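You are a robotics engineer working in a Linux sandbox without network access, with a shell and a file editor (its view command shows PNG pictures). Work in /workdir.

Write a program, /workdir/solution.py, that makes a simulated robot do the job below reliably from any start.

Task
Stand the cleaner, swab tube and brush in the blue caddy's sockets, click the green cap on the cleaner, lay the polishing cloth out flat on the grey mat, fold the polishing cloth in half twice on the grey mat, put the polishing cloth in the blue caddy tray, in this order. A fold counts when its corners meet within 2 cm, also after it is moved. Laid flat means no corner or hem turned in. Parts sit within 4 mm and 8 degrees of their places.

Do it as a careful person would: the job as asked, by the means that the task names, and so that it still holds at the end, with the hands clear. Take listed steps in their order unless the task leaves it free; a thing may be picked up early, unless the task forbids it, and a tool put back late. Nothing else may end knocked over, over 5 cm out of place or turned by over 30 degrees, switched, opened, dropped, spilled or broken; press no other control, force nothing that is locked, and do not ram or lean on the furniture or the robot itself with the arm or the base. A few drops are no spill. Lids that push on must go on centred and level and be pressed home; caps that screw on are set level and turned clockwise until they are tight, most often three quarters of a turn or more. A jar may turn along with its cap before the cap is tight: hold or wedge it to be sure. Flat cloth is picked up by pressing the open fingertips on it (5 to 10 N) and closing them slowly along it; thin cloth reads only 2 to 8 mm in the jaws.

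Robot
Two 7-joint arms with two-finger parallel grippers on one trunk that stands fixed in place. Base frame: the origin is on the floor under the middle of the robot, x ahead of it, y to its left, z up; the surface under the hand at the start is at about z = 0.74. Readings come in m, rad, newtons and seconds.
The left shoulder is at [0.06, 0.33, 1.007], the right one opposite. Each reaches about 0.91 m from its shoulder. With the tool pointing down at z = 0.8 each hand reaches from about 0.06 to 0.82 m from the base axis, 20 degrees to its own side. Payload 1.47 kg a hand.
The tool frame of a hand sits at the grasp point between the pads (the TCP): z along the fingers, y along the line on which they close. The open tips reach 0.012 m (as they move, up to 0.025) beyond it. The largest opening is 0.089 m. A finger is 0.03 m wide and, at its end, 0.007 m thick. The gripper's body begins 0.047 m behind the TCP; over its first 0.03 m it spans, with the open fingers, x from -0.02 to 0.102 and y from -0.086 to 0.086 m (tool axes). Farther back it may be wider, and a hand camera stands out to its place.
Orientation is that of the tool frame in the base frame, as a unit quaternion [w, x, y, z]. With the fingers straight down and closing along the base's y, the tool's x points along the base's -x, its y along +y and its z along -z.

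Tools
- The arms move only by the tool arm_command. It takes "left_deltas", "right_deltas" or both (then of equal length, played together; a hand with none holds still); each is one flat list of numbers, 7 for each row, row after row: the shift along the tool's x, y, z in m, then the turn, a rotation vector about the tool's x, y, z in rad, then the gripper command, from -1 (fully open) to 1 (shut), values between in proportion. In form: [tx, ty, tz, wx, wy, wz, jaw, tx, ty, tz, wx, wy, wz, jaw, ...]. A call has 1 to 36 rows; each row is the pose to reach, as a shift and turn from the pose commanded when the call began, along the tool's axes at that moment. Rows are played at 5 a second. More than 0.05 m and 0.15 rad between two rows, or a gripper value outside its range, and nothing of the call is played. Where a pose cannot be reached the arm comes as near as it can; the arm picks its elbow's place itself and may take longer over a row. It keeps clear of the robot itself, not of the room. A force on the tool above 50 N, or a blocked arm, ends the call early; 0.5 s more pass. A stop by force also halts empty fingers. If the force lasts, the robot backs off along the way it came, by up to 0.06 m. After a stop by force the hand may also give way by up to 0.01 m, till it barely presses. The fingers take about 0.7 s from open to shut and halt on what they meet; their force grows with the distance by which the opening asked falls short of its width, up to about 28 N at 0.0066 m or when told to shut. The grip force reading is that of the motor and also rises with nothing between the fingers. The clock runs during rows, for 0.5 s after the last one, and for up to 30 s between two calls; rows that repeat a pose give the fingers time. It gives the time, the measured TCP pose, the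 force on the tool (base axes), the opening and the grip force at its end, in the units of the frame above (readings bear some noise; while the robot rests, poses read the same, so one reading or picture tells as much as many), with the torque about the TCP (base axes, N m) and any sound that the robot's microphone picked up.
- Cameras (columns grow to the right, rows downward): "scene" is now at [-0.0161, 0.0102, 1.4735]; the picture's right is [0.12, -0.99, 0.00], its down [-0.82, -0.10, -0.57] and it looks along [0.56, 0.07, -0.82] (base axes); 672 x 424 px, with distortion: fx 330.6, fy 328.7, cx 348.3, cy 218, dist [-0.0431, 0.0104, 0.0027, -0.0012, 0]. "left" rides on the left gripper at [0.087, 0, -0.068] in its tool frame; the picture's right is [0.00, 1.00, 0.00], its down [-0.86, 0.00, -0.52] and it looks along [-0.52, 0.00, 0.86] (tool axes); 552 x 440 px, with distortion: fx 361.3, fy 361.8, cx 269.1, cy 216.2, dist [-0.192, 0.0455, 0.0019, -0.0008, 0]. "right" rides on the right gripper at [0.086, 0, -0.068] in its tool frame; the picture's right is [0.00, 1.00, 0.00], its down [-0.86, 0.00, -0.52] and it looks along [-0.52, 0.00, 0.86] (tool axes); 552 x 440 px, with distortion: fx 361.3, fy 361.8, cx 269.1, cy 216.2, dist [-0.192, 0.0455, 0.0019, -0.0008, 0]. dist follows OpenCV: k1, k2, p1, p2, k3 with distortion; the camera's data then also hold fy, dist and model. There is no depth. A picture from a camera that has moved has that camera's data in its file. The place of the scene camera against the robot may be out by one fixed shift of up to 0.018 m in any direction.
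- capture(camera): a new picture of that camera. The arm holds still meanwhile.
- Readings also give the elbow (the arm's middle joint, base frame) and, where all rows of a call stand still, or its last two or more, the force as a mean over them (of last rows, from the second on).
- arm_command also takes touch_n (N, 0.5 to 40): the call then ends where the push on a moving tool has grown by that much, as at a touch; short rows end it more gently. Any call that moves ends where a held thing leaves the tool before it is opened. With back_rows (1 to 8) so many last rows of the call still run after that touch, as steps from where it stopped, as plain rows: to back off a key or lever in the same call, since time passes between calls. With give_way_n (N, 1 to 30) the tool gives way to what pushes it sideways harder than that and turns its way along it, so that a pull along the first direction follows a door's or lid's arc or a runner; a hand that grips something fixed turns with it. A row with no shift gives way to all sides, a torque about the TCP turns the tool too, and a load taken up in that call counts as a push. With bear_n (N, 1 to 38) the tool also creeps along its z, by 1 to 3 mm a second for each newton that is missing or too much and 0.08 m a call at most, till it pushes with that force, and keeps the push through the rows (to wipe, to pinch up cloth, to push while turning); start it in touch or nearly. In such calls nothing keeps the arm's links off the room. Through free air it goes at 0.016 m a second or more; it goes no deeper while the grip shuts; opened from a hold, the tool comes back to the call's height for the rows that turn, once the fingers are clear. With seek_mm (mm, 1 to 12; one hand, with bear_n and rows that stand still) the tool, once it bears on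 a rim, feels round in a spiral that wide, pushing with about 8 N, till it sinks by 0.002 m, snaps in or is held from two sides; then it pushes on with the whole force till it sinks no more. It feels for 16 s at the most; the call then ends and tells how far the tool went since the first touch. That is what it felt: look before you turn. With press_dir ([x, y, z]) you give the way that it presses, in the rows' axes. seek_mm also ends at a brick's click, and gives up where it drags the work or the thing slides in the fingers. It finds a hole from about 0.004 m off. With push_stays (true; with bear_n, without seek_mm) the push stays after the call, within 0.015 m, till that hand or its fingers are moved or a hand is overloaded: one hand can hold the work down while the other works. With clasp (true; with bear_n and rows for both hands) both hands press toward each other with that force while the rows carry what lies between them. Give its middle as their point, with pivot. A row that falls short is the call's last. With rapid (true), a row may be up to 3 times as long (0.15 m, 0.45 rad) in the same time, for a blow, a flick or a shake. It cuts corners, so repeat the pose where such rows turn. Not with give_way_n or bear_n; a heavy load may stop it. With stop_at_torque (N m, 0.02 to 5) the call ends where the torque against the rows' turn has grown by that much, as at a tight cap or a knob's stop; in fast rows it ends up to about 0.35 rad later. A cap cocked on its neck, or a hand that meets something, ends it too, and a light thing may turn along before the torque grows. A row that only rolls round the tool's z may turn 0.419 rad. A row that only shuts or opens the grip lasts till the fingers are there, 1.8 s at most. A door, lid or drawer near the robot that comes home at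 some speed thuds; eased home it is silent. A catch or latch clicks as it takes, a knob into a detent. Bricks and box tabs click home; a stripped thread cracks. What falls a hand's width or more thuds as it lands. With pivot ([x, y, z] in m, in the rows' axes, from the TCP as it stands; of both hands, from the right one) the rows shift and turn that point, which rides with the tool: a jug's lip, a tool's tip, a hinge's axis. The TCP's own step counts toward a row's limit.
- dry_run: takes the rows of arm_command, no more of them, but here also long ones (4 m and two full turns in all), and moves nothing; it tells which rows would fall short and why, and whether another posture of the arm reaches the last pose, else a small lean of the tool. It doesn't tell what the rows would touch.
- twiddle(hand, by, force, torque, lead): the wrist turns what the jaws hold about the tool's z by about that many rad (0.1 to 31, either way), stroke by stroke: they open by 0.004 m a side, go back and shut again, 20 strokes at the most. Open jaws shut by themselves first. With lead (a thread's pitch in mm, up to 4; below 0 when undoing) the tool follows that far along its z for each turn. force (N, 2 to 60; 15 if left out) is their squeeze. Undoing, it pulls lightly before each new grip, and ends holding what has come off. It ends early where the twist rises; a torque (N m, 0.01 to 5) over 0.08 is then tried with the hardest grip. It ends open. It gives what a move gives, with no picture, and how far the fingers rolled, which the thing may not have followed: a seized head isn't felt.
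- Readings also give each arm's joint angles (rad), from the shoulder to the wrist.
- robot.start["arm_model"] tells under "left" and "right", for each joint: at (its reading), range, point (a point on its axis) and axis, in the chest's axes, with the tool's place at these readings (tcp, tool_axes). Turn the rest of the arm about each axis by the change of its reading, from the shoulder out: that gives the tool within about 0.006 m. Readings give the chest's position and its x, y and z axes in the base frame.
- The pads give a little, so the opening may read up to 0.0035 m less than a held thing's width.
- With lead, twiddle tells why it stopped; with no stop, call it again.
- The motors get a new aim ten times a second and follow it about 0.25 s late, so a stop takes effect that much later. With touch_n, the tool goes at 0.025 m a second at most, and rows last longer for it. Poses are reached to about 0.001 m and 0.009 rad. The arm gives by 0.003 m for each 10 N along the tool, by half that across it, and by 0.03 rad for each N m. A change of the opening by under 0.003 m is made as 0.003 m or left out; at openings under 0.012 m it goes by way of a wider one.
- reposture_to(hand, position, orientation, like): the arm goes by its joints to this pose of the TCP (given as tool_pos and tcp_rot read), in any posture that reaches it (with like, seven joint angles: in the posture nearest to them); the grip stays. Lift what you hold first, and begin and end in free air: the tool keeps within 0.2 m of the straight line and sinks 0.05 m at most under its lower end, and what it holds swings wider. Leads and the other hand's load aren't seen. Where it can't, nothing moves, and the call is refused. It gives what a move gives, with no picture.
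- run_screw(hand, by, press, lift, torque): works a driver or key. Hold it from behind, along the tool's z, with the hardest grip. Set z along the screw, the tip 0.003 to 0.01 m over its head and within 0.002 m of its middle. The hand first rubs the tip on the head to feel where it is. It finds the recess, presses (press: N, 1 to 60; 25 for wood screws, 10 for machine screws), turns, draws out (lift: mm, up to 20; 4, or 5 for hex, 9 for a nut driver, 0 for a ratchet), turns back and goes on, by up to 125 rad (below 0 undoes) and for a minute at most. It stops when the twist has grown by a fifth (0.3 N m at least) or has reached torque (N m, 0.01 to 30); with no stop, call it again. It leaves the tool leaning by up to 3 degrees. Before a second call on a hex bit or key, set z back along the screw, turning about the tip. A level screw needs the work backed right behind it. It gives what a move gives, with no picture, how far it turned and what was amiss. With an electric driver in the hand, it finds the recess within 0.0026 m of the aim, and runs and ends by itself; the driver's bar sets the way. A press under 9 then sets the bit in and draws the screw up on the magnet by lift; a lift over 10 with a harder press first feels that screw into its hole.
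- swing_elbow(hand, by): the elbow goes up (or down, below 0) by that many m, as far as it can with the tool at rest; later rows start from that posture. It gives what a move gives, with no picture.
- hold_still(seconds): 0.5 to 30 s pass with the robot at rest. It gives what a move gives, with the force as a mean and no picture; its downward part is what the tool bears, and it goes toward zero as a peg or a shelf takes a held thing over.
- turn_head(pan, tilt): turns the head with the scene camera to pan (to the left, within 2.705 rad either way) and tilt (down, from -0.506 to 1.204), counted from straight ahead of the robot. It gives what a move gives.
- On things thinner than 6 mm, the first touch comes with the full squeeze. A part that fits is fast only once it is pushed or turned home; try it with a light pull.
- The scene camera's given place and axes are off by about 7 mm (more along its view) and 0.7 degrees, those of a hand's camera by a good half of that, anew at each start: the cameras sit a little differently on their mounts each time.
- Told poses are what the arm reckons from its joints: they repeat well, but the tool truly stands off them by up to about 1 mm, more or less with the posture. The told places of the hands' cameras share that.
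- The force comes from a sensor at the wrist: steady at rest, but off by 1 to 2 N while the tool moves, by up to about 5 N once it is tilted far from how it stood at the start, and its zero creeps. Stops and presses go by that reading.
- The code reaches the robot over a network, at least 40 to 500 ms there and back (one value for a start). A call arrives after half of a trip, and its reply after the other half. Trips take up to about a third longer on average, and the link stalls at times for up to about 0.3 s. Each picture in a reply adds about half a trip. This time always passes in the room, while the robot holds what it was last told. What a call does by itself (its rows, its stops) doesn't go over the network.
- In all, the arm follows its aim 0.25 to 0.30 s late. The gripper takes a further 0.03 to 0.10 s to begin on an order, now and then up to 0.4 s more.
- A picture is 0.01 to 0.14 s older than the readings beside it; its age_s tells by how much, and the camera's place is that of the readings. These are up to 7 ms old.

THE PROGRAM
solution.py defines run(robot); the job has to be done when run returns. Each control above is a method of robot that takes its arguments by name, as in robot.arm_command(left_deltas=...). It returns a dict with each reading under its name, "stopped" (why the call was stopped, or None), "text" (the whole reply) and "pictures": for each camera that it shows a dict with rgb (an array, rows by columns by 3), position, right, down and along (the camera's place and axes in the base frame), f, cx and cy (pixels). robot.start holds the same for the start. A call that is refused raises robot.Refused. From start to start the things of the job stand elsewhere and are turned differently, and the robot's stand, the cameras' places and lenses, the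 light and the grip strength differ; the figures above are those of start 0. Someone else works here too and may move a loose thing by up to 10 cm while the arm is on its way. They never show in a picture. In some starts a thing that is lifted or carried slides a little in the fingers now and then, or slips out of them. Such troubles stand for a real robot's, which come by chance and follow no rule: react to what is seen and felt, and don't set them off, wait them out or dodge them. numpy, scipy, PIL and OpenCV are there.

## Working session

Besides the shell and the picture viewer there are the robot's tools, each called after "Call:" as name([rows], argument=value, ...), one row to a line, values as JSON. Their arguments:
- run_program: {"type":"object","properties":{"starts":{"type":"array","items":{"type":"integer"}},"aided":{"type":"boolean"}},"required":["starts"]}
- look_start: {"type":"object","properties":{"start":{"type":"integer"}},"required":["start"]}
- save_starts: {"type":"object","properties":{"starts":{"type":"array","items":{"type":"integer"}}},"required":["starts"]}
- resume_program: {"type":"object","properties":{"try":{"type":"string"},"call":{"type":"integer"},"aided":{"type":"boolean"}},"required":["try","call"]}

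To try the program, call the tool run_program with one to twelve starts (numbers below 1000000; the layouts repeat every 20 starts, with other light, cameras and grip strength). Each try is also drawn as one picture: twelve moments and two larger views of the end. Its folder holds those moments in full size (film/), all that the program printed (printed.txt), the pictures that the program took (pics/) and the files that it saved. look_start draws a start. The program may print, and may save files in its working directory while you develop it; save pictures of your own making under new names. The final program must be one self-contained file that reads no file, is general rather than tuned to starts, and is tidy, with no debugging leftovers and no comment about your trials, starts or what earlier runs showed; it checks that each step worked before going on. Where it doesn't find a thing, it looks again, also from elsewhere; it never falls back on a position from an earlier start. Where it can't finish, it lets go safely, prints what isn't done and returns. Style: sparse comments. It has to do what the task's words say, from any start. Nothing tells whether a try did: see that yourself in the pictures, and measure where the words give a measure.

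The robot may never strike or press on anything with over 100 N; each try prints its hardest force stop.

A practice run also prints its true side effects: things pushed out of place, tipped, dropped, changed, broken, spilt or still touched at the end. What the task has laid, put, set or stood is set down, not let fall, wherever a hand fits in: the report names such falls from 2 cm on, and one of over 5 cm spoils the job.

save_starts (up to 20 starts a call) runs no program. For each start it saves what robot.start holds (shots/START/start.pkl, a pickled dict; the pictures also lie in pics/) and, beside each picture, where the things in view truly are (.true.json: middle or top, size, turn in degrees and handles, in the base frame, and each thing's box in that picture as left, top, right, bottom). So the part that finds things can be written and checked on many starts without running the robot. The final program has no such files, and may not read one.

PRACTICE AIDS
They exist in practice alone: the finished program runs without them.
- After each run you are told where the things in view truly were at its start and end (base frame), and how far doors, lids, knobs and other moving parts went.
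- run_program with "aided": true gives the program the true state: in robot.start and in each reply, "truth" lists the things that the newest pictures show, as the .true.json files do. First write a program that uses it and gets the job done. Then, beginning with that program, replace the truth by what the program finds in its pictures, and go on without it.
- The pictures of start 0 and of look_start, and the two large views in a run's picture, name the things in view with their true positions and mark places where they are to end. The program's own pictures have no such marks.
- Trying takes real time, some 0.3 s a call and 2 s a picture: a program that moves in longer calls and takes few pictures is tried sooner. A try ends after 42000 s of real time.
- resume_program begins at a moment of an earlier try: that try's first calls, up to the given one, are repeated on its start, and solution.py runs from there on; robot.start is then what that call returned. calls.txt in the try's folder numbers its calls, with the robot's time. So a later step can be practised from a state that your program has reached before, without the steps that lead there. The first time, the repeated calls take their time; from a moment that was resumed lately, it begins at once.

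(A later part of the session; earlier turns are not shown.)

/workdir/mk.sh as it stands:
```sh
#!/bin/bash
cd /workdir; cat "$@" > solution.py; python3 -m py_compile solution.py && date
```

View /workdir/tmp/m.png

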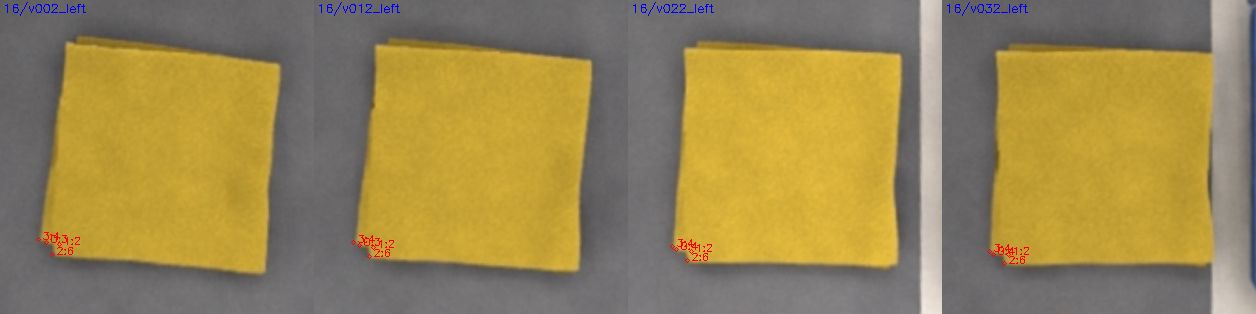

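```bash
cd /workdir && ls && cat build.sh && wc -l src/*.py exp/f2.py exp/f3.py exp/rs.py exp/e2*.py
```

```text
__pycache__
build.sh
exp
mk.sh
pics
rl.sh
runs
shots
solution.py
src
start0
tc.py
ti.py
tl.py
tmp
tools_k.py
tools_m.py
tools_s.py
tools_v.py
tv.py
#!/bin/bash
./mk.sh src/a_core.py src/b_mat.py src/c_*.py src/d_*.py src/e_*.py "$@"
  243 src/a_core.py
  110 src/b_mat.py
   71 src/c_caddy.py
   98 src/c_cloth_see.py
  132 src/c_items_see.py
  115 src/d_bench.py
  209 src/d_items.py
  446 src/e_cloth.py
   42 src/z_dev.py
   60 exp/f2.py
   53 exp/f3.py
   16 exp/rs.py
   22 exp/e2.py
   39 exp/e20.py
   22 exp/e21.py
    5 exp/e22.py
 1683 total
```

```bash
cd /workdir && cat src/a_core.py src/b_mat.py
```

```text
"""Pack the cleaning caddy: stand the three items in their sockets, cap the cleaner,
spread the polishing cloth on the mat, fold it twice and put it in the tray."""
import itertools

import cv2
import numpy as np
from scipy import ndimage
from scipy.optimize import least_squares
from scipy.spatial.transform import Rotation

OPEN = 0.0888
UP = np.array([0.0, 0.0, 1.0])


class Unfinished(Exception):
    pass


def unit(v):
    return v / max(np.linalg.norm(v), 1e-9)


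def heading(angle):
    return np.array([np.cos(angle), np.sin(angle)])


def bearing(v):
    return float(np.arctan2(v[1], v[0]))


def perp(v):
    return np.array([-v[1], v[0]])


def nearest_turn(angle, to, period=2 * np.pi):
    return (angle - to + period / 2) % period - period / 2 + to


def lifted(xy, z):
    xy = np.asarray(xy, float)[..., :2]
    return np.concatenate([xy, np.full(xy.shape[:-1] + (1,), z)], -1)


def attitude(yaw, tilt=(0.0, 0.0)):
    """Tool axes for fingers down, turned by yaw, then swung towards the level vector tilt."""
    swing = Rotation.from_rotvec([tilt[1], -tilt[0], 0.0])
    return (swing * Rotation.from_euler("yz", [np.pi, yaw])).as_matrix()


def tip_reach(gap):
    """How far the fingertips stand beyond the TCP at this opening."""
    return float(np.interp(gap, [0, 0.015, 0.03, 0.05, 0.07, OPEN],
                           [0.0245, 0.0252, 0.0248, 0.0228, 0.0187, 0.0124]))


# ---------------------------------------------------------------- cameras

class View:
    """A picture with its camera model; mount is a correction (shift, turn) in camera axes."""

    def __init__(self, picture, mount=np.zeros(6)):
        self.picture = picture
        self.rgb = np.asarray(picture["rgb"], np.uint8)
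        axes = Rotation.from_matrix(np.array([picture[k] for k in ("right", "down", "along")]).T)
        self.origin = np.asarray(picture["position"], float) + axes.apply(mount[:3])
        self.axes = (axes * Rotation.from_rotvec(mount[3:])).as_matrix()
        self.focal = np.array([picture["f"], picture.get("fy", picture["f"])])
        self.centre = np.array([picture["cx"], picture["cy"]])
        self.dist = np.asarray(picture.get("dist", np.zeros(5)), float)

    def _distort(self, n):
        k1, k2, p1, p2, k3 = self.dist
        x, y = n[..., 0], n[..., 1]
        r = x * x + y * y
        gain = 1 + r * (k1 + r * (k2 + r * k3))
        return np.stack([x * gain + 2 * p1 * x * y + p2 * (r + 2 * x * x),
                         y * gain + p1 * (r + 2 * y * y) + 2 * p2 * x * y], -1)

    def project(self, points):
        local = (np.asarray(points, float) - self.origin) @ self.axes
        n = np.clip(local[..., :2] / np.maximum(local[..., 2:], 1e-4), -1.6, 1.6)
        return self._distort(n) * self.focal + self.centre

    def rays(self, pixels):
        seen = (np.asarray(pixels, float) - self.centre) / self.focal
        n = seen.copy()
        for _ in range(15):
            n = n + seen - self._distort(n)
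        return lifted(n, 1.0) @ self.axes.T

    def on_plane(self, pixels, z):
        rays = self.rays(pixels)
        return self.origin + rays * (z - self.origin[2]) / np.minimum(rays[..., 2:], -1e-3)

    def sample(self, image, points, outside=0):
        pixels = self.project(points).astype(np.float32)
        values = cv2.remap(image, pixels.reshape(-1, pixels.shape[-2], 2), None, cv2.INTER_LINEAR,
                           borderValue=(outside,) * 4)
        return values.reshape(pixels.shape[:-1] + image.shape[2:])


# ---------------------------------------------------------------- arms

class Hand:
    """One arm. A pose is [x, y, z, yaw, tilt x, tilt y, opening]."""

    def __init__(self, rig, name):
        self.rig, self.name = rig, name
        self.side = 1 if name == "left" else -1
        self.shoulder = np.array([0.06, 0.33 * self.side, 1.007])
        self.mount = np.zeros(6)
        self.gap = self.width if self.width > 0.01 else 0.0
        self.busy = False

    def read(self, what):
        return np.array(self.rig.state[f"{self.name}_{what}"], float)

    @property
    def position(self):
        return self.read("tool_pos")

    @property
    def width(self):
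        return float(self.read("grip_width"))

    @property
    def axes(self):
        return Rotation.from_quat(np.roll(self.read("tcp_rot"), -1)).as_matrix()

    @property
    def pose(self):
        axes = self.axes
        tilt = unit(axes[:2, 2]) * np.arccos(np.clip(-axes[2, 2], -1, 1))
        upright = attitude(0.0) @ attitude(0.0, tilt).T @ axes
        # The wrist joint's reading tells which whole turn the yaw is in.
        rough = self.easy_yaw(self.position) + self.side * self.read("joint angles")[6]
        return np.r_[self.position, nearest_turn(bearing(-upright[:, 0]), rough), tilt, self.gap]

    def easy_yaw(self, xy):
        """The yaw in the middle of the wrist's travel."""
        return bearing(np.asarray(xy)[:2] - self.shoulder[:2]) + self.side * np.pi

    def at(self, base=None, xy=None, z=None, yaw=None, tilt=None, gap=None):
        pose = np.array(self.pose if base is None else base, float)
        for where, value in ((slice(0, 2), xy), (2, z), (3, yaw), (slice(4, 6), tilt), (6, gap)):
            if value is not None:
                pose[where] = np.asarray(value)[:2] if isinstance(where, slice) else value
        return pose

    def stretch(self, pose):
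        """Distance from the shoulder to the wrist at this pose."""
        along = attitude(pose[3], pose[4:6])[:, 2]
        arm = pose[:3] - 0.247 * along - self.shoulder
        height = arm @ along
        return np.hypot(height, np.linalg.norm(arm - height * along) - 0.076)

    def leaned(self, pose, limit=0.62):
        """The pose, with the fingers swung outwards as far as the reach asks for."""
        pose = np.array(pose, float)
        outwards = unit(pose[:2] - self.shoulder[:2])
        for _ in range(60):
            if self.stretch(pose) <= limit:
                break
            pose[4:6] += 0.02 * outwards
        return pose

    def tips_at(self, point, yaw, gap, tilt=(0.0, 0.0), limit=0.63):
        """A pose within reach that has the fingertips at this point."""
        reach = tip_reach(gap)
        pose = self.leaned(np.r_[point + reach * UP, yaw, tilt, gap], limit)
        pose[:3] = point - reach * attitude(yaw, pose[4:6])[:, 2]
        return pose

    @property
    def tips(self):
        return self.position + tip_reach(self.width) * self.axes[:, 2]

    def go(self, *poses, **options):
        return self.rig.move({self: poses}, **options)

    def grip(self, gaps, **options):
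        """Rows that stand still and only work the fingers."""
        self.gap = gaps[-1]
        rows = [v for gap in gaps for v in (0, 0, 0, 0, 0, 0, jaw_command(gap))]
        return self.rig.call("arm_command", **{self.name + "_deltas": rows}, **options)

    def sink(self, depth, **options):
        """Rows that go straight down, slowly."""
        down = -UP @ self.axes
        rows = [float(v) for d in np.linspace(0, depth, 21)[1:] for v in (*d * down, 0, 0, 0, jaw_command(self.gap))]
        return self.rig.call("arm_command", **{self.name + "_deltas": rows}, **options)

    def look(self):
        return View(self.rig.call("capture", camera=self.name)["pictures"][self.name], self.mount)

    def viewpoint(self, target, height, yaw, slant=0.0):
        """A pose whose camera looks at target from this height, slant off the vertical."""
        tilt = heading(yaw) * (slant - 0.43)
        eye = np.asarray(target, float) + lifted(-heading(yaw) * height * np.tan(slant), height)
        return np.r_[eye - attitude(yaw, tilt) @ [0.087, 0.0, -0.068], yaw, tilt, OPEN]


def jaw_command(gap):
    return float(np.clip(1 - 2 * gap / OPEN, -1, 1))


class Rig:
    def __init__(self, robot):
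        self.robot = robot
        self.state = dict(robot.start)
        self.left, self.right = Hand(self, "left"), Hand(self, "right")
        self.hands = (self.left, self.right)

    def call(self, control, **arguments):
        reply = getattr(self.robot, control)(**arguments)
        self.state.update(reply)
        return reply

    def move(self, paths, step=0.04, **options):
        """Run the hands through their poses together. Returns None, or why they stopped."""
        hands = list(paths)
        knots = np.array([[hand.pose, *paths[hand]] for hand in hands]).swapaxes(0, 1)
        rows = []
        for a, b in zip(knots, knots[1:]):
            change = np.abs(b - a)
            count = max(np.linalg.norm(change[:, :3], axis=1).max() / step,
                        np.linalg.norm(change[:, 3:6], axis=1).max() / 0.125, change[:, 6].max() / 0.03)
            rows += list(np.linspace(a, b, max(int(np.ceil(count)), 1) + 1)[1:])
        for part in np.array_split(np.array(rows), -(-len(rows) // 36)):
            deltas = {}
            for hand, poses in zip(hands, part.swapaxes(0, 1)):
                position, axes = hand.position, hand.axes
                deltas[hand.name + "_deltas"] = [float(v) for p in poses for v in (
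                    *((p[:3] - position) @ axes),
                    *Rotation.from_matrix(axes.T @ attitude(p[3], p[4:6])).as_rotvec(), jaw_command(p[6]))]
                hand.gap = poses[-1, 6]
            reply = self.call("arm_command", **deltas, **options)
            if reply["stopped"]:
                return reply["stopped"]
            if "bear_n" not in options and any(np.linalg.norm(hand.position - pose[:3]) > 0.012
                                               for hand, pose in zip(hands, part[-1])):
                return "fell short"
        return None


# ---------------------------------------------------------------- the mat

MAT_SIDE = 0.36


class Mat:
    """The grey mat; its frame (ahead, left, up from its middle) is the frame of the work."""

    def __init__(self, x, y, z, angle):
        self.centre, self.z, self.angle = np.array([x, y]), z, angle
        self.ahead = heading(angle)
        self.left = perp(self.ahead)

    def point(self, ahead=0.0, left=0.0, up=0.0):
        return lifted(self.centre + ahead * self.ahead + left * self.left, self.z + up)

    def local(self, xy):
        return (np.asarray(xy)[..., :2] - self.centre) @ np.array([self.ahead, self.left]).T


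def plan_grid(centre, half, cell, z):
    """Points of a level square, x along the rows and y along the columns."""
    steps = np.arange(-half, half + cell / 2, cell)
    return lifted(np.stack(np.meshgrid(steps, steps, indexing="ij"), -1) + np.asarray(centre)[:2], z)


def chroma(rgb):
    rgb = np.asarray(rgb, np.float32)
    return np.ptp(rgb, axis=-1) / (rgb.max(-1) + 8)


def rough_mat(view, z):
    """The square that is plain grey inside and lighter all round, or None."""
    cell, best = 0.005, (0.0, None)
    grid = plan_grid((0.55, 0.0), 0.6, cell, z)
    plan = view.sample(view.rgb, grid).astype(np.float32)
    light = np.log(plan.mean(-1) + 5)
    plain = ((chroma(plan) < 0.3) & (plan.mean(-1) > 35)).astype(np.float32)
    along = np.linspace(-0.16, 0.16, 17)
    for angle in np.radians(np.arange(-20, 21, 4)):
        score = np.zeros_like(light)
        for normal in (heading(angle + k * np.pi / 2) for k in range(4)):
            def shifted(image, out, side):
                return np.roll(image, tuple(-np.rint((out * normal + side * perp(normal)) / cell).astype(int)), (0, 1))
            for side in along:
                inner, outer = MAT_SIDE / 2 - 0.008, MAT_SIDE / 2 + 0.008
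                step = np.clip(shifted(light, outer, side) - shifted(light, inner, side), -0.3, 0.3) / 0.3
                score += step * shifted(plain, outer, side) * shifted(plain, inner, side) / (4 * len(along))
        where = np.unravel_index(np.argmax(score), score.shape)
        if score[where] > best[0]:
            best = (score[where], Mat(*grid[where], angle))
    return best[1] if best[0] > 0.4 else None


def mat_edge_pixels(view, mat, search):
    """Pixels on the mat's four edges, and the edge that each belongs to."""
    pixels, edges = [], []
    across = np.arange(-search - 0.004, search + 0.004, 0.0005)
    for k in range(4):
        normal = heading(mat.angle + k * np.pi / 2)
        feet = mat.centre + MAT_SIDE / 2 * normal + np.linspace(-0.168, 0.168, 43)[:, None] * perp(normal)
        strips = view.sample(view.rgb.astype(np.float32), lifted(feet[:, None] + across[:, None] * normal, mat.z))
        slopes = ndimage.gaussian_filter1d(strips.mean(-1), 2.0, order=1)
        for foot, strip, slope in zip(feet, strips, slopes):
            i = 8 + int(np.argmax(slope[8:-8]))
            inner, outer = strip[i - 8], strip[i + 8]
            if inner.mean() > 35 and 1.1 < outer.mean() / inner.mean() < 2.6 and chroma([inner, outer]).max() < 0.3:
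                weight = np.maximum(slope[i - 6:i + 7] - 0.3 * slope[i], 0)
                offset = weight @ across[i - 6:i + 7] / weight.sum()
                pixels.append(view.project(lifted(foot + offset * normal, mat.z)))
                edges.append(k)
    return np.reshape(pixels, (-1, 2)), np.array(edges, int)


def calibrate(pictures, mat):
    """Fit the mat, at its given height, and each camera's mount to the mat's edges. pictures: a list for each camera."""
    def mount(x, n):
        return x[4 + 6 * n:10 + 6 * n]

    def misfit(x, found):
        errors = []
        for n, picture, (pixels, edges) in found:
            normals = heading(x[2] + edges * np.pi / 2).T
            points = View(picture, mount(x, n)).on_plane(pixels, mat.z)[:, :2]
            errors.append((np.sum((points - x[:2]) * normals, 1) - MAT_SIDE / 2 - x[3]) / 0.0004)
        spread = np.r_[0.001, np.tile([0.004] * 3 + [0.008] * 3, len(pictures))]
        return np.concatenate(errors + [x[3:] / spread])

    x = np.r_[mat.centre, mat.angle, np.zeros(1 + 6 * len(pictures))]
    for search in (0.035, 0.012, 0.004):
        found = [(n, p, mat_edge_pixels(View(p, mount(x, n)), Mat(*x[:2], mat.z, x[2]), search))
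                 for n, shots in enumerate(pictures) for p in shots]
        fit = least_squares(misfit, x, args=(found,), loss="cauchy", f_scale=search * 250, x_scale=0.001)
        x = fit.x
    good = np.abs(fit.fun) < 2.5
    log('CAL', good.sum() / len(found), good.mean(), np.median(np.abs(fit.fun)))
    if good.sum() < 40 * len(found) or good.mean() < 0.6:
        return None, []
    return Mat(*x[:2], mat.z, x[2]), [mount(x, n) for n in range(len(pictures))]


def table_edge(view, mat):
    """How far ahead of the mat's middle the table's near edge lies (below 0), or None."""
    aheads = -MAT_SIDE / 2 - np.arange(0.008, 0.16, 0.001)
    strips = view.sample(view.rgb, np.array([[mat.point(a, l) for a in aheads] for l in np.linspace(-0.1, 0.15, 11)]))
    light = np.median(strips.mean(-1), axis=0)
    dark = light < 0.6 * light[:6].mean()
    return aheads[np.argmax(dark)] if dark.any() and light[np.argmax(dark) + 2:][:1].sum() > 0 else None
```

```bash
cd /workdir && cat src/c_caddy.py src/c_cloth_see.py src/c_items_see.py src/d_bench.py
```

```text
# ---------------------------------------------------------------- seeing the caddy

RIM_HEIGHT, FLOOR_HEIGHT = 0.032, 0.004


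def blueness(rgb):
    red, green, blue = np.moveaxis(np.asarray(rgb, np.float32), -1, 0)
    return (blue - red) / (blue + 8)


class Caddy:
    """A tray with a row of sockets along its far side."""

    SIZE = np.array([0.256, 0.2])

    def __init__(self, centre, angle):
        self.centre, self.angle = centre, angle
        self.tray = self.point(-0.028, 0.0)

    def point(self, ahead, left):
        return self.centre + ahead * heading(self.angle) + left * perp(heading(self.angle))

    def socket(self, item):
        return self.point(0.1, item.socket[0])

    def covers(self, xy, margin=0.0):
        axes = np.array([heading(self.angle), perp(heading(self.angle))])
        return np.all(np.abs(axes @ (xy - self.centre)) < self.SIZE / 2 + margin)


def find_caddy(view, guess, z):
    """The blue rectangle of the caddy's size near guess, or None."""
    cell, best = 0.002, (0.0, None)
    grid = plan_grid(guess, 0.34, cell, z + 0.014)
    blue = np.clip((view.sample(blueness(view.rgb), grid) - 0.15) / 0.12, 0, 1)
    spots = plan_grid((0, 0), 0.19, cell, 0)[..., :2]
    for angle in np.radians(np.arange(-30, 31, 1.5)):
        outside = (np.abs(spots @ np.array([heading(angle), perp(heading(angle))]).T) - Caddy.SIZE / 2).max(-1)
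        inner, rim, outer = outside < 0, np.abs(outside + 0.006) < 0.006, np.abs(outside - 0.006) < 0.006
        score = cv2.filter2D(blue, -1, (inner / inner.sum() + rim / rim.sum()) / 2 - outer / outer.sum(),
                             borderType=cv2.BORDER_CONSTANT)
        where = np.unravel_index(np.argmax(score), score.shape)
        if score[where] > best[0]:
            best = (score[where], Caddy(grid[where][:2], angle))
    return best[1] if best[0] > 0.6 else None


def fit_ring(view, guess, z, radius, search=0.012):
    """Centre of a socket's bright rim of this outer radius near guess, or None."""
    cell = 0.0005
    grid = plan_grid(guess, search + radius + 0.002, cell, z)
    plan = view.sample(view.rgb.astype(np.float32), grid)
    light = np.log(plan.mean(-1) + 5)
    distance = np.linalg.norm(plan_grid((0, 0), radius + 0.001, cell, 0), axis=-1)
    rim, bore = np.abs(distance - radius + 0.0016) < 0.001, np.abs(distance - radius + 0.0062) < 0.001
    score = cv2.filter2D(light, -1, rim / rim.sum() - bore / bore.sum())
    score *= cv2.filter2D((blueness(plan) > 0.2).astype(np.float32), -1, rim / rim.sum()) ** 4
    score[np.linalg.norm(grid[..., :2] - guess[:2], axis=-1) > search] = 0
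    centre = grid[np.unravel_index(np.argmax(score), score.shape)][:2]
    spokes = heading(np.linspace(0, 2 * np.pi, 72, endpoint=False)).T
    radii = np.arange(radius - 0.008, radius - 0.001, 0.0001)
    profile = view.sample(view.rgb.mean(-1).astype(np.float32), lifted(centre + spokes[:, None] * radii[:, None], z))
    slope = ndimage.gaussian_filter1d(profile, 4, order=1)
    points = centre + spokes * radii[slope.argmax(1), None]
    fit = least_squares(lambda c: np.linalg.norm(points - c[:2], axis=1) - c[2], np.r_[centre, radius - 0.004],
                        loss="cauchy", f_scale=0.0003)
    if score.max() < 0.15 or np.mean(np.abs(fit.fun) < 0.0007) < 0.55:
        return None
    return fit.x[:2]


# ---------------------------------------------------------------- seeing the cloth

CLOTH_SIDE = 0.30


def yellowness(rgb):
    """About 1 on the cloth, 0 elsewhere, and in proportion across its outline."""
    rgb = cv2.GaussianBlur(rgb.astype(np.float32), (0, 0), 0.6)
    red, green, blue = np.moveaxis(rgb, -1, 0)
    excess = np.minimum(red, green) - blue
    sure = (excess > 0.25 * rgb.max(-1) + 4) & (green > 0.68 * red) & (green < 1.2 * red)
    weight = cv2.erode(sure.astype(np.float32), np.ones((3, 3)))
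    level = cv2.blur(excess * weight, (9, 9)) / (cv2.blur(weight, (9, 9)) + 1e-6)
    edge = np.clip(excess / np.maximum(level, 20), 0, 1) * (level > 0)
    return np.maximum(edge, weight)


class Corner:
    """A bend of the outline: its tip, the two edges leaving it, and where they stop running straight."""

    def __init__(self, ring, index):
        arms = [ring[(index + way * np.arange(1, 330)) % len(ring)] for way in (1, -1)]
        middles = [arm[6:36].mean(0) for arm in arms]
        self.edges = [np.linalg.svd(arm[6:36] - m, full_matrices=False)[2][0] for arm, m in zip(arms, middles)]
        self.edges = [e * np.sign(e @ (m - ring[index])) for e, m in zip(self.edges, middles)]
        self.angle = np.degrees(np.arccos(np.clip(self.edges[0] @ self.edges[1], -1, 1)))
        self.inward = unit(self.edges[0] + self.edges[1])
        run = np.linalg.lstsq(np.array([self.edges[0], -self.edges[1]]).T, middles[1] - middles[0], rcond=None)[0]
        self.tip = ring[index]
        self.blunt = np.linalg.norm(middles[0] + run[0] * self.edges[0] - self.tip)
        self.ends = []
        for arm in arms:
            for n in range(12, len(arm), 3):
                if np.abs((arm[6:n] - arm[6]) @ perp(unit(arm[n] - arm[6]))).max() > 0.002 + 0.00002 * n:
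                    break
            self.ends.append(arm[n - 5])
        self.lengths = [np.linalg.norm(end - self.tip) for end in self.ends]
        self.square = 72 < self.angle < 108 and min(self.lengths) > 0.03 and self.blunt < 0.008


class Outline:
    """The cloth's outline on the table top, counter-clockwise in steps of 1 mm."""

    CELL = 0.001

    def __init__(self, view, centre, z):
        self.view, self.z = view, z
        self.grid = plan_grid(centre, 0.4, self.CELL, z)
        plan = view.sample(yellowness(view.rgb), self.grid)
        mask = cv2.morphologyEx((plan > 0.5).astype(np.uint8), cv2.MORPH_OPEN, np.ones((3, 3)))
        contours = cv2.findContours(mask, cv2.RETR_EXTERNAL, cv2.CHAIN_APPROX_NONE)[0]
        contour = max(contours, key=cv2.contourArea, default=np.zeros((1, 1, 2), np.int32))
        self.mask = cv2.drawContours(np.zeros_like(mask), [contour], -1, 1, -1)
        self.area = self.mask.sum() * self.CELL ** 2
        self.corners = []
        if self.area < 0.004:
            return
        self.centre = self.grid[self.mask > 0].mean(0)[:2]
        ring = ndimage.gaussian_filter1d(self.grid[contour[:, 0, 1], contour[:, 0, 0], :2], 1.5, 0, mode="wrap")
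        if cv2.contourArea(ring.astype(np.float32), True) < 0:
            ring = ring[::-1]
        run = np.r_[0, np.cumsum(np.linalg.norm(np.diff(ring, axis=0), axis=1))]
        self.ring = ring = np.stack([np.interp(np.arange(0, run[-1], 0.001), run, c) for c in ring.T], -1)
        before, after = ring - np.roll(ring, 16, 0), np.roll(ring, -16, 0) - ring
        turn = np.arctan2(np.sum(perp(before.T).T * after, 1), np.sum(before * after, 1))
        peaks = (turn == ndimage.maximum_filter1d(turn, 31, mode="wrap")) & (turn > 0.6)
        self.corners = [Corner(ring, i) for i in np.flatnonzero(peaks)]

    def depth(self, xy):
        """How far inside the outline this point lies."""
        return cv2.pointPolygonTest(self.ring.astype(np.float32), tuple(map(float, xy)), True)

    def farthest(self, origin):
        return self.ring[np.argmax(np.linalg.norm(self.ring - origin, axis=1))]

    def corner_near(self, xy, within=0.025):
        near = [c for c in self.corners if np.linalg.norm(c.tip - xy) < within]
        return min(near, key=lambda c: np.linalg.norm(c.tip - xy), default=None)

    def hems(self):
        """Pairs of square corners that one whole hem joins."""
        square = [c for c in self.corners if c.square]
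        return [(a, b) for a in square for b in square
                if -0.03 < np.linalg.norm(b.tip - a.tip) - CLOTH_SIDE < 0.012
                and min(a.edges[0] @ unit(b.tip - a.tip), b.edges[1] @ unit(a.tip - b.tip)) > 0.96]

    def box(self):
        """Corners of the smallest rectangle round the outline."""
        return cv2.boxPoints(cv2.minAreaRect(self.ring.astype(np.float32) * 1000)) / 1000.0

    def quad(self):
        """The four outermost points, counter-clockwise from the near right one."""
        box = self.box()
        tips = [self.ring[np.argmax(self.ring @ (unit(box[k] - box[k - 1]) + unit(box[k] - box[k - 3])))]
                for k in range(4)]
        return np.array(sorted(tips, key=lambda p: bearing(p - self.centre)))


# ---------------------------------------------------------------- seeing the items

class Item:
    """A round thing that stands upright, gripped at height grip.

    Its bands are (colour, lower z, lower radius, upper z, upper radius); its socket is
    (place to the left of the caddy's middle, outer radius).
    """

    def __init__(self, name, grip, socket, *bands):
        self.name, self.grip, self.socket, self.bands = name, grip, socket, bands
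        self.width, self.height = 2 * bands[0][4], bands[-1][3]

    def hidden(self, points, eye):
        """Which of its own points, counted from its foot, it hides from an eye."""
        path = points[:, None] + np.arange(0.002, 0.12, 0.001)[:, None] * unit(eye - points.mean(0))
        radius, z = np.linalg.norm(path[..., :2], axis=-1), path[..., 2]
        return np.any([(z > z0) & (z < z1) & (radius < np.interp(z, (z0, z1), (r0, r1)) - 0.0003)
                       for _, z0, r0, z1, r1 in self.bands], axis=(0, 2))

    def edges(self, eye, span):
        """Points on the edges that an eye sees, and a second point along the edge for each."""
        spokes = heading(np.linspace(0, 2 * np.pi, 36, endpoint=False)).T
        rings = {ring for band in self.bands for ring in (band[1:3], band[3:5])}
        pairs = [(lifted(r * spokes, z), lifted(r * (spokes + 0.05 * perp(spokes.T).T), z)) for z, r in rings]
        for _, z0, r0, z1, r1 in self.bands:
            for way in (1, -1):
                side = heading(bearing(eye) + way * np.arccos(min(r0 / np.linalg.norm(eye[:2]), 1)))
                line = np.linspace(lifted(r0 * side, z0), lifted(r1 * side, z1), int((z1 - z0) / 0.003) + 2)
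                pairs.append((line[:-1], line[1:]))
        points, onward = (np.concatenate(part) for part in zip(*pairs))
        seen = ~self.hidden(points, eye) & (points[:, 2] >= span[0]) & (points[:, 2] < span[1])
        return points[seen], onward[seen]

    def patches(self, eye, span):
        """For each band within the span of heights, its colour and the points of it that an eye sees."""
        spokes = heading(bearing(eye) + np.linspace(-1, 1, 5)).T
        found = []
        for colour, z0, r0, z1, r1 in self.bands:
            if z0 < span[1] and z1 > span[0]:
                heights = np.linspace(max(z0, span[0]), min(z1, span[1]), 5)[1:4]
                points = [lifted(np.interp(z, (z0, z1), (r0, r1)) * spokes, z) for z in heights]
                if z1 == self.height < span[1]:
                    points += [lifted(k * r1 * spokes, z1) for k in (0.7, -0.7)]
                points = np.concatenate(points)
                found.append((colour, points[~self.hidden(points, eye)]))
        return found


CLEANER = Item("cleaner", 0.062, (0.0665, 0.0222),
               ("pale", 0, 0.0163, 0.075, 0.017), ("pale", 0.075, 0.017, 0.079, 0.013),
               ("dark", 0.079, 0.0108, 0.088, 0.0108), ("pale", 0.088, 0.007, 0.102, 0.0066))
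SWABS = Item("swab tube", 0.06, (-0.003, 0.0188),
             ("warm", 0, 0.0132, 0.066, 0.0138), ("pale", 0.066, 0.0137, 0.0775, 0.0135))
BRUSH = Item("brush", 0.06, (-0.0655, 0.0158),
             ("warm", 0, 0.01, 0.058, 0.0108), ("pale", 0.061, 0.0085, 0.075, 0.0085),
             ("dark", 0.075, 0.0085, 0.092, 0.0115), ("dark", 0.092, 0.0115, 0.1, 0.0098))
CAP = Item("cap", 0.031, CLEANER.socket,
           ("green", 0, 0.0137, 0.027, 0.0145), ("green", 0.027, 0.0145, 0.029, 0.0136))


def colour_maps(rgb):
    """How well each pixel suits each of the items' colours, judged against the white of the table."""
    rgb = cv2.GaussianBlur(rgb.astype(np.float32), (0, 0), 0.8)
    plain = rgb[chroma(rgb) < 0.25]
    white = plain[plain.sum(1) >= np.percentile(plain.sum(1), 88)].mean(0)
    rgb = rgb / white
    red, green, blue = np.moveaxis(rgb, -1, 0)
    top = rgb.max(-1) + 0.03
    glare = 1.5 if white.max() > 248 else 1.0

    def ramp(value, none, full):
        return np.clip((value - none) / (full - none), 0, 1).astype(np.float32)
    return {"pale": ramp(np.ptp(rgb, axis=-1) / top, 0.3, 0.18) * ramp(top, 0.25, 0.45),
            "dark": ramp(top / glare, 0.5, 0.36),
            "warm": ramp((red - green) / top, 0.06, 0.14) * ramp((green - blue) / top, 0.04, 0.1),
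            "green": ramp((green - red) / top, 0.18, 0.3) * ramp((green - blue) / top, 0.0, 0.07)}


def colour_match(view, item, feet, span):
    """For each of these places of its foot, how well the item's colours are there (0 to 1)."""
    maps = colour_maps(view.rgb)
    flat = feet.reshape(-1, 3)
    tiles = np.unique(np.rint(flat / 0.08), axis=0, return_inverse=True)[1].ravel()
    match = np.ones(len(flat))
    for tile in np.unique(tiles):
        here = flat[tiles == tile]
        for colour, points in item.patches(view.origin - here.mean(0), span):
            match[tiles == tile] *= view.sample(maps[colour], here[:, None] + points).mean(1) if len(points) > 2 else 0.4
    return match.reshape(feet.shape[:-1])


def edge_match(view, item, feet, span, blur):
    """For each of these neighbouring places of its foot, how well the item's edges are there (0 to 1)."""
    middle = feet.reshape(-1, 3).mean(0)
    points, onward = item.edges(view.origin - middle, span)
    along = view.project(middle + onward) - view.project(middle + points)
    across = perp(along.T).T / np.linalg.norm(along, axis=1, keepdims=True)
    image = cv2.GaussianBlur(np.log(view.rgb + np.float32(20)), (0, 0), blur)
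    places = feet.reshape(-1, 1, 3) + points
    slope = sum(view.sample(np.gradient(image, axis=1 - k), places) * across[:, k, None] for k in (0, 1))
    strength = np.linalg.norm(slope, axis=-1) * blur
    return (strength / (strength + 0.08)).mean(1).reshape(feet.shape[:-1])


def rate_places(views, item, centre, z, reach, span=(0, 1)):
    """Likely places (score, foot) of the item's foot at height z within reach of centre, the best first.

    Only the given span of the item's height counts.
    """
    feet = plan_grid(centre, reach, 0.003, z)
    match = np.prod([colour_match(view, item, feet, span) for view in views], axis=0) ** (1 / len(views))
    peaks = np.argwhere((match == ndimage.maximum_filter(match, 7)) & (match > 0.1))
    found = []
    for peak in sorted(map(tuple, peaks), key=lambda p: -match[p])[:10]:
        foot = feet[peak]
        for half, cell, blur in ((min(reach, 0.009), 0.001, 1.6), (0.0014, 0.0002, 1.0)):
            near = plan_grid(foot, half, cell, z)
            edges = np.mean([edge_match(view, item, near, span, blur) for view in views], axis=0)
            foot = near[np.unravel_index(np.argmax(edges), edges.shape)]
        colours = np.prod([colour_match(view, item, foot[None], span) for view in views]) ** (1 / len(views))
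        found.append((edges.max() * np.sqrt(colours), foot[:2]))
    found.sort(key=lambda f: -f[0])
    log('FIND', item.name, len(views), reach, span, [round(float(f[0]), 2) for f in found[:2]], found and found[0][1], true_foot(item, lifted(found[0][1], z) if found else None))
    return [(score, foot) for score, foot in found if score > 0.24]


def find_item(view, item, centre, z, reach, span=(0, 1)):
    found = rate_places([view], item, centre, z, reach, span)
    return found[0][1] if found else None


# ---------------------------------------------------------------- the bench

ROUGH_HEIGHT = 0.74


def hands_gap(a, b, camera=0.075):
    """Level distance between the middle lines of two hands, each from its fingers to its camera."""
    lines = [pose[:2] - np.linspace(0, camera, 5)[:, None] * heading(pose[3]) for pose in (a, b)]
    return np.linalg.norm(lines[0][:, None] - lines[1], axis=-1).min()


class Bench(Rig):
    """The robot at its bench: knows the mat, and where the hands wait."""

    mat = edge = None

    def other(self, hand):
        return self.right if hand is self.left else self.left

    def parked(self, hand):
        return hand.at(xy=(0.38, self.mat.centre[1] + hand.side * 0.38), z=1.02, yaw=hand.side * 2.7,
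                       tilt=(0, 0), gap=OPEN)

    def raised(self, hand):
        return hand.leaned(hand.at(z=max(hand.position[2], self.mat.z + 0.15)))

    def park(self, *hands):
        return self.move({h: [self.raised(h), self.parked(h)] for h in hands})

    def unwind(self):
        """Bring back upright an elbow that has wandered, before the shoulder runs out of travel."""
        wound = [hand for hand in self.hands if abs(hand.read("joint angles")[2]) > 0.9]
        if not wound or any(hand.busy for hand in self.hands):
            return
        self.park(*self.hands)
        for hand in wound:
            pose = self.parked(hand)
            out = bearing(pose[:2] - hand.shoulder[:2])
            like = [-hand.side * out, -0.3, 0, 2.0, 0, 1.2, hand.side * (pose[3] - hand.easy_yaw(pose))]
            before = hand.read("joint angles")
            try:
                self.call("reposture_to", hand=hand.name, position=pose[:3].tolist(), like=[float(q) for q in like],
                          orientation=np.roll(Rotation.from_matrix(attitude(pose[3])).as_quat(), 1).tolist())
            except self.robot.Refused as refusal:
                log('REFUSED', refusal)
                self.call("swing_elbow", hand=hand.name, by=0.3)
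            log('UNWIND', hand.name, before, np.array(like), hand.read("joint angles"))

    def alone(self, hand, *poses):
        """Take one hand through these poses while the other, unless it is busy, makes room."""
        self.unwind()
        other = self.other(hand)
        paths = {hand: [self.raised(hand), *poses]}
        if not other.busy and np.linalg.norm(other.position - self.parked(other)[:3]) > 0.02:
            paths[hand].insert(0, self.raised(hand))
            paths[other] = [self.raised(other)] + [self.parked(other)] * (len(poses) + 1)
        return self.move(paths) and hand.go(*poses)

    def approach(self, poses, up):
        """Bring the hands to this height above their poses. Two hands turn while they are well apart."""
        def above(hand, height, aside=0.0):
            pose = poses[hand]
            return hand.leaned(hand.at(pose, xy=pose[:2] + aside * hand.side * self.mat.left, z=pose[2] + height), 0.645)
        if len(poses) == 1:
            hand, = poses
            return self.alone(hand, above(hand, 0.13), above(hand, up))
        if hands_gap(self.left.pose, self.right.pose, 0) < 0.32:
            self.move({h: [self.raised(h), h.leaned(h.at(self.raised(h), xy=h.position[:2] + 0.08 * h.side * self.mat.left))]
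                       for h in poses})
        self.unwind()
        return self.move({h: [self.raised(h), above(h, 0.13, 0.09), above(h, 0.12), above(h, up)] for h in poses})

    def picture(self, hand, aim, height, yaw, slant):
        self.alone(hand, hand.leaned(hand.viewpoint(lifted(aim, self.mat.z), height, yaw, slant)))
        return hand.look()

    def find_mat(self):
        self.mat = rough_mat(View(self.state["pictures"]["scene"]), ROUGH_HEIGHT)
        if not self.mat:
            self.mat = Mat(0.55, 0.0, ROUGH_HEIGHT, 0.0)
        for ahead, left in ((0, 0), (0, 0.15), (0, -0.15), (-0.1, 0), (0.1, 0)):
            aim = self.mat.point(ahead, left)
            found = rough_mat(self.picture(self.left, aim, 0.42, np.pi, 0.1), ROUGH_HEIGHT)
            if found:
                return found
        raise Unfinished("the grey mat is not in sight")

    def feel_table(self):
        hand = self.right
        pose = hand.tips_at(self.mat.point(-0.02, -0.05, 0.02), -np.pi, 0.0)
        self.alone(hand, hand.at(pose, z=pose[2] + 0.12), pose)
        if not hand.go(hand.at(pose, z=pose[2] - 0.04), step=0.002, touch_n=3):
            raise Unfinished("the table is not where it should be")
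        return hand.tips[2]

    def survey(self):
        """Find the mat and the table's near edge, and calibrate both hand cameras on the mat."""
        self.mat = self.find_mat()
        self.mat.z = self.feel_table(); log('TOUCH', self.mat.z)
        shots = [[], []]
        for offset in (0.0, 0.5, -0.5):
            for hand, pictures in zip(self.hands[::-1], shots[::-1]):
                for turn, height, slant in ((-1.3, 0.4, 0.35), (0, 0.42, 0.1), (0, 0.28, 0.45), (1.3, 0.34, 0.0)):
                    yaw = hand.easy_yaw(self.mat.centre) + (turn + offset) * hand.side
                    pictures.append(self.picture(hand, self.mat.centre, height, yaw, slant).picture)
            mat, mounts = calibrate(shots, self.mat)
            edges = [table_edge(View(p, m), mat) for pictures, m in zip(shots, mounts) for p in pictures]
            if any(edges):
                self.mat, (self.left.mount, self.right.mount) = mat, mounts
                self.edge = np.median([e for e in edges if e])
                log('MAT', self.mat.centre, self.mat.z, self.mat.angle, *mounts, self.edge, edges)
                return
        raise Unfinished("the edges of the grey mat and of the table are not clear")
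```

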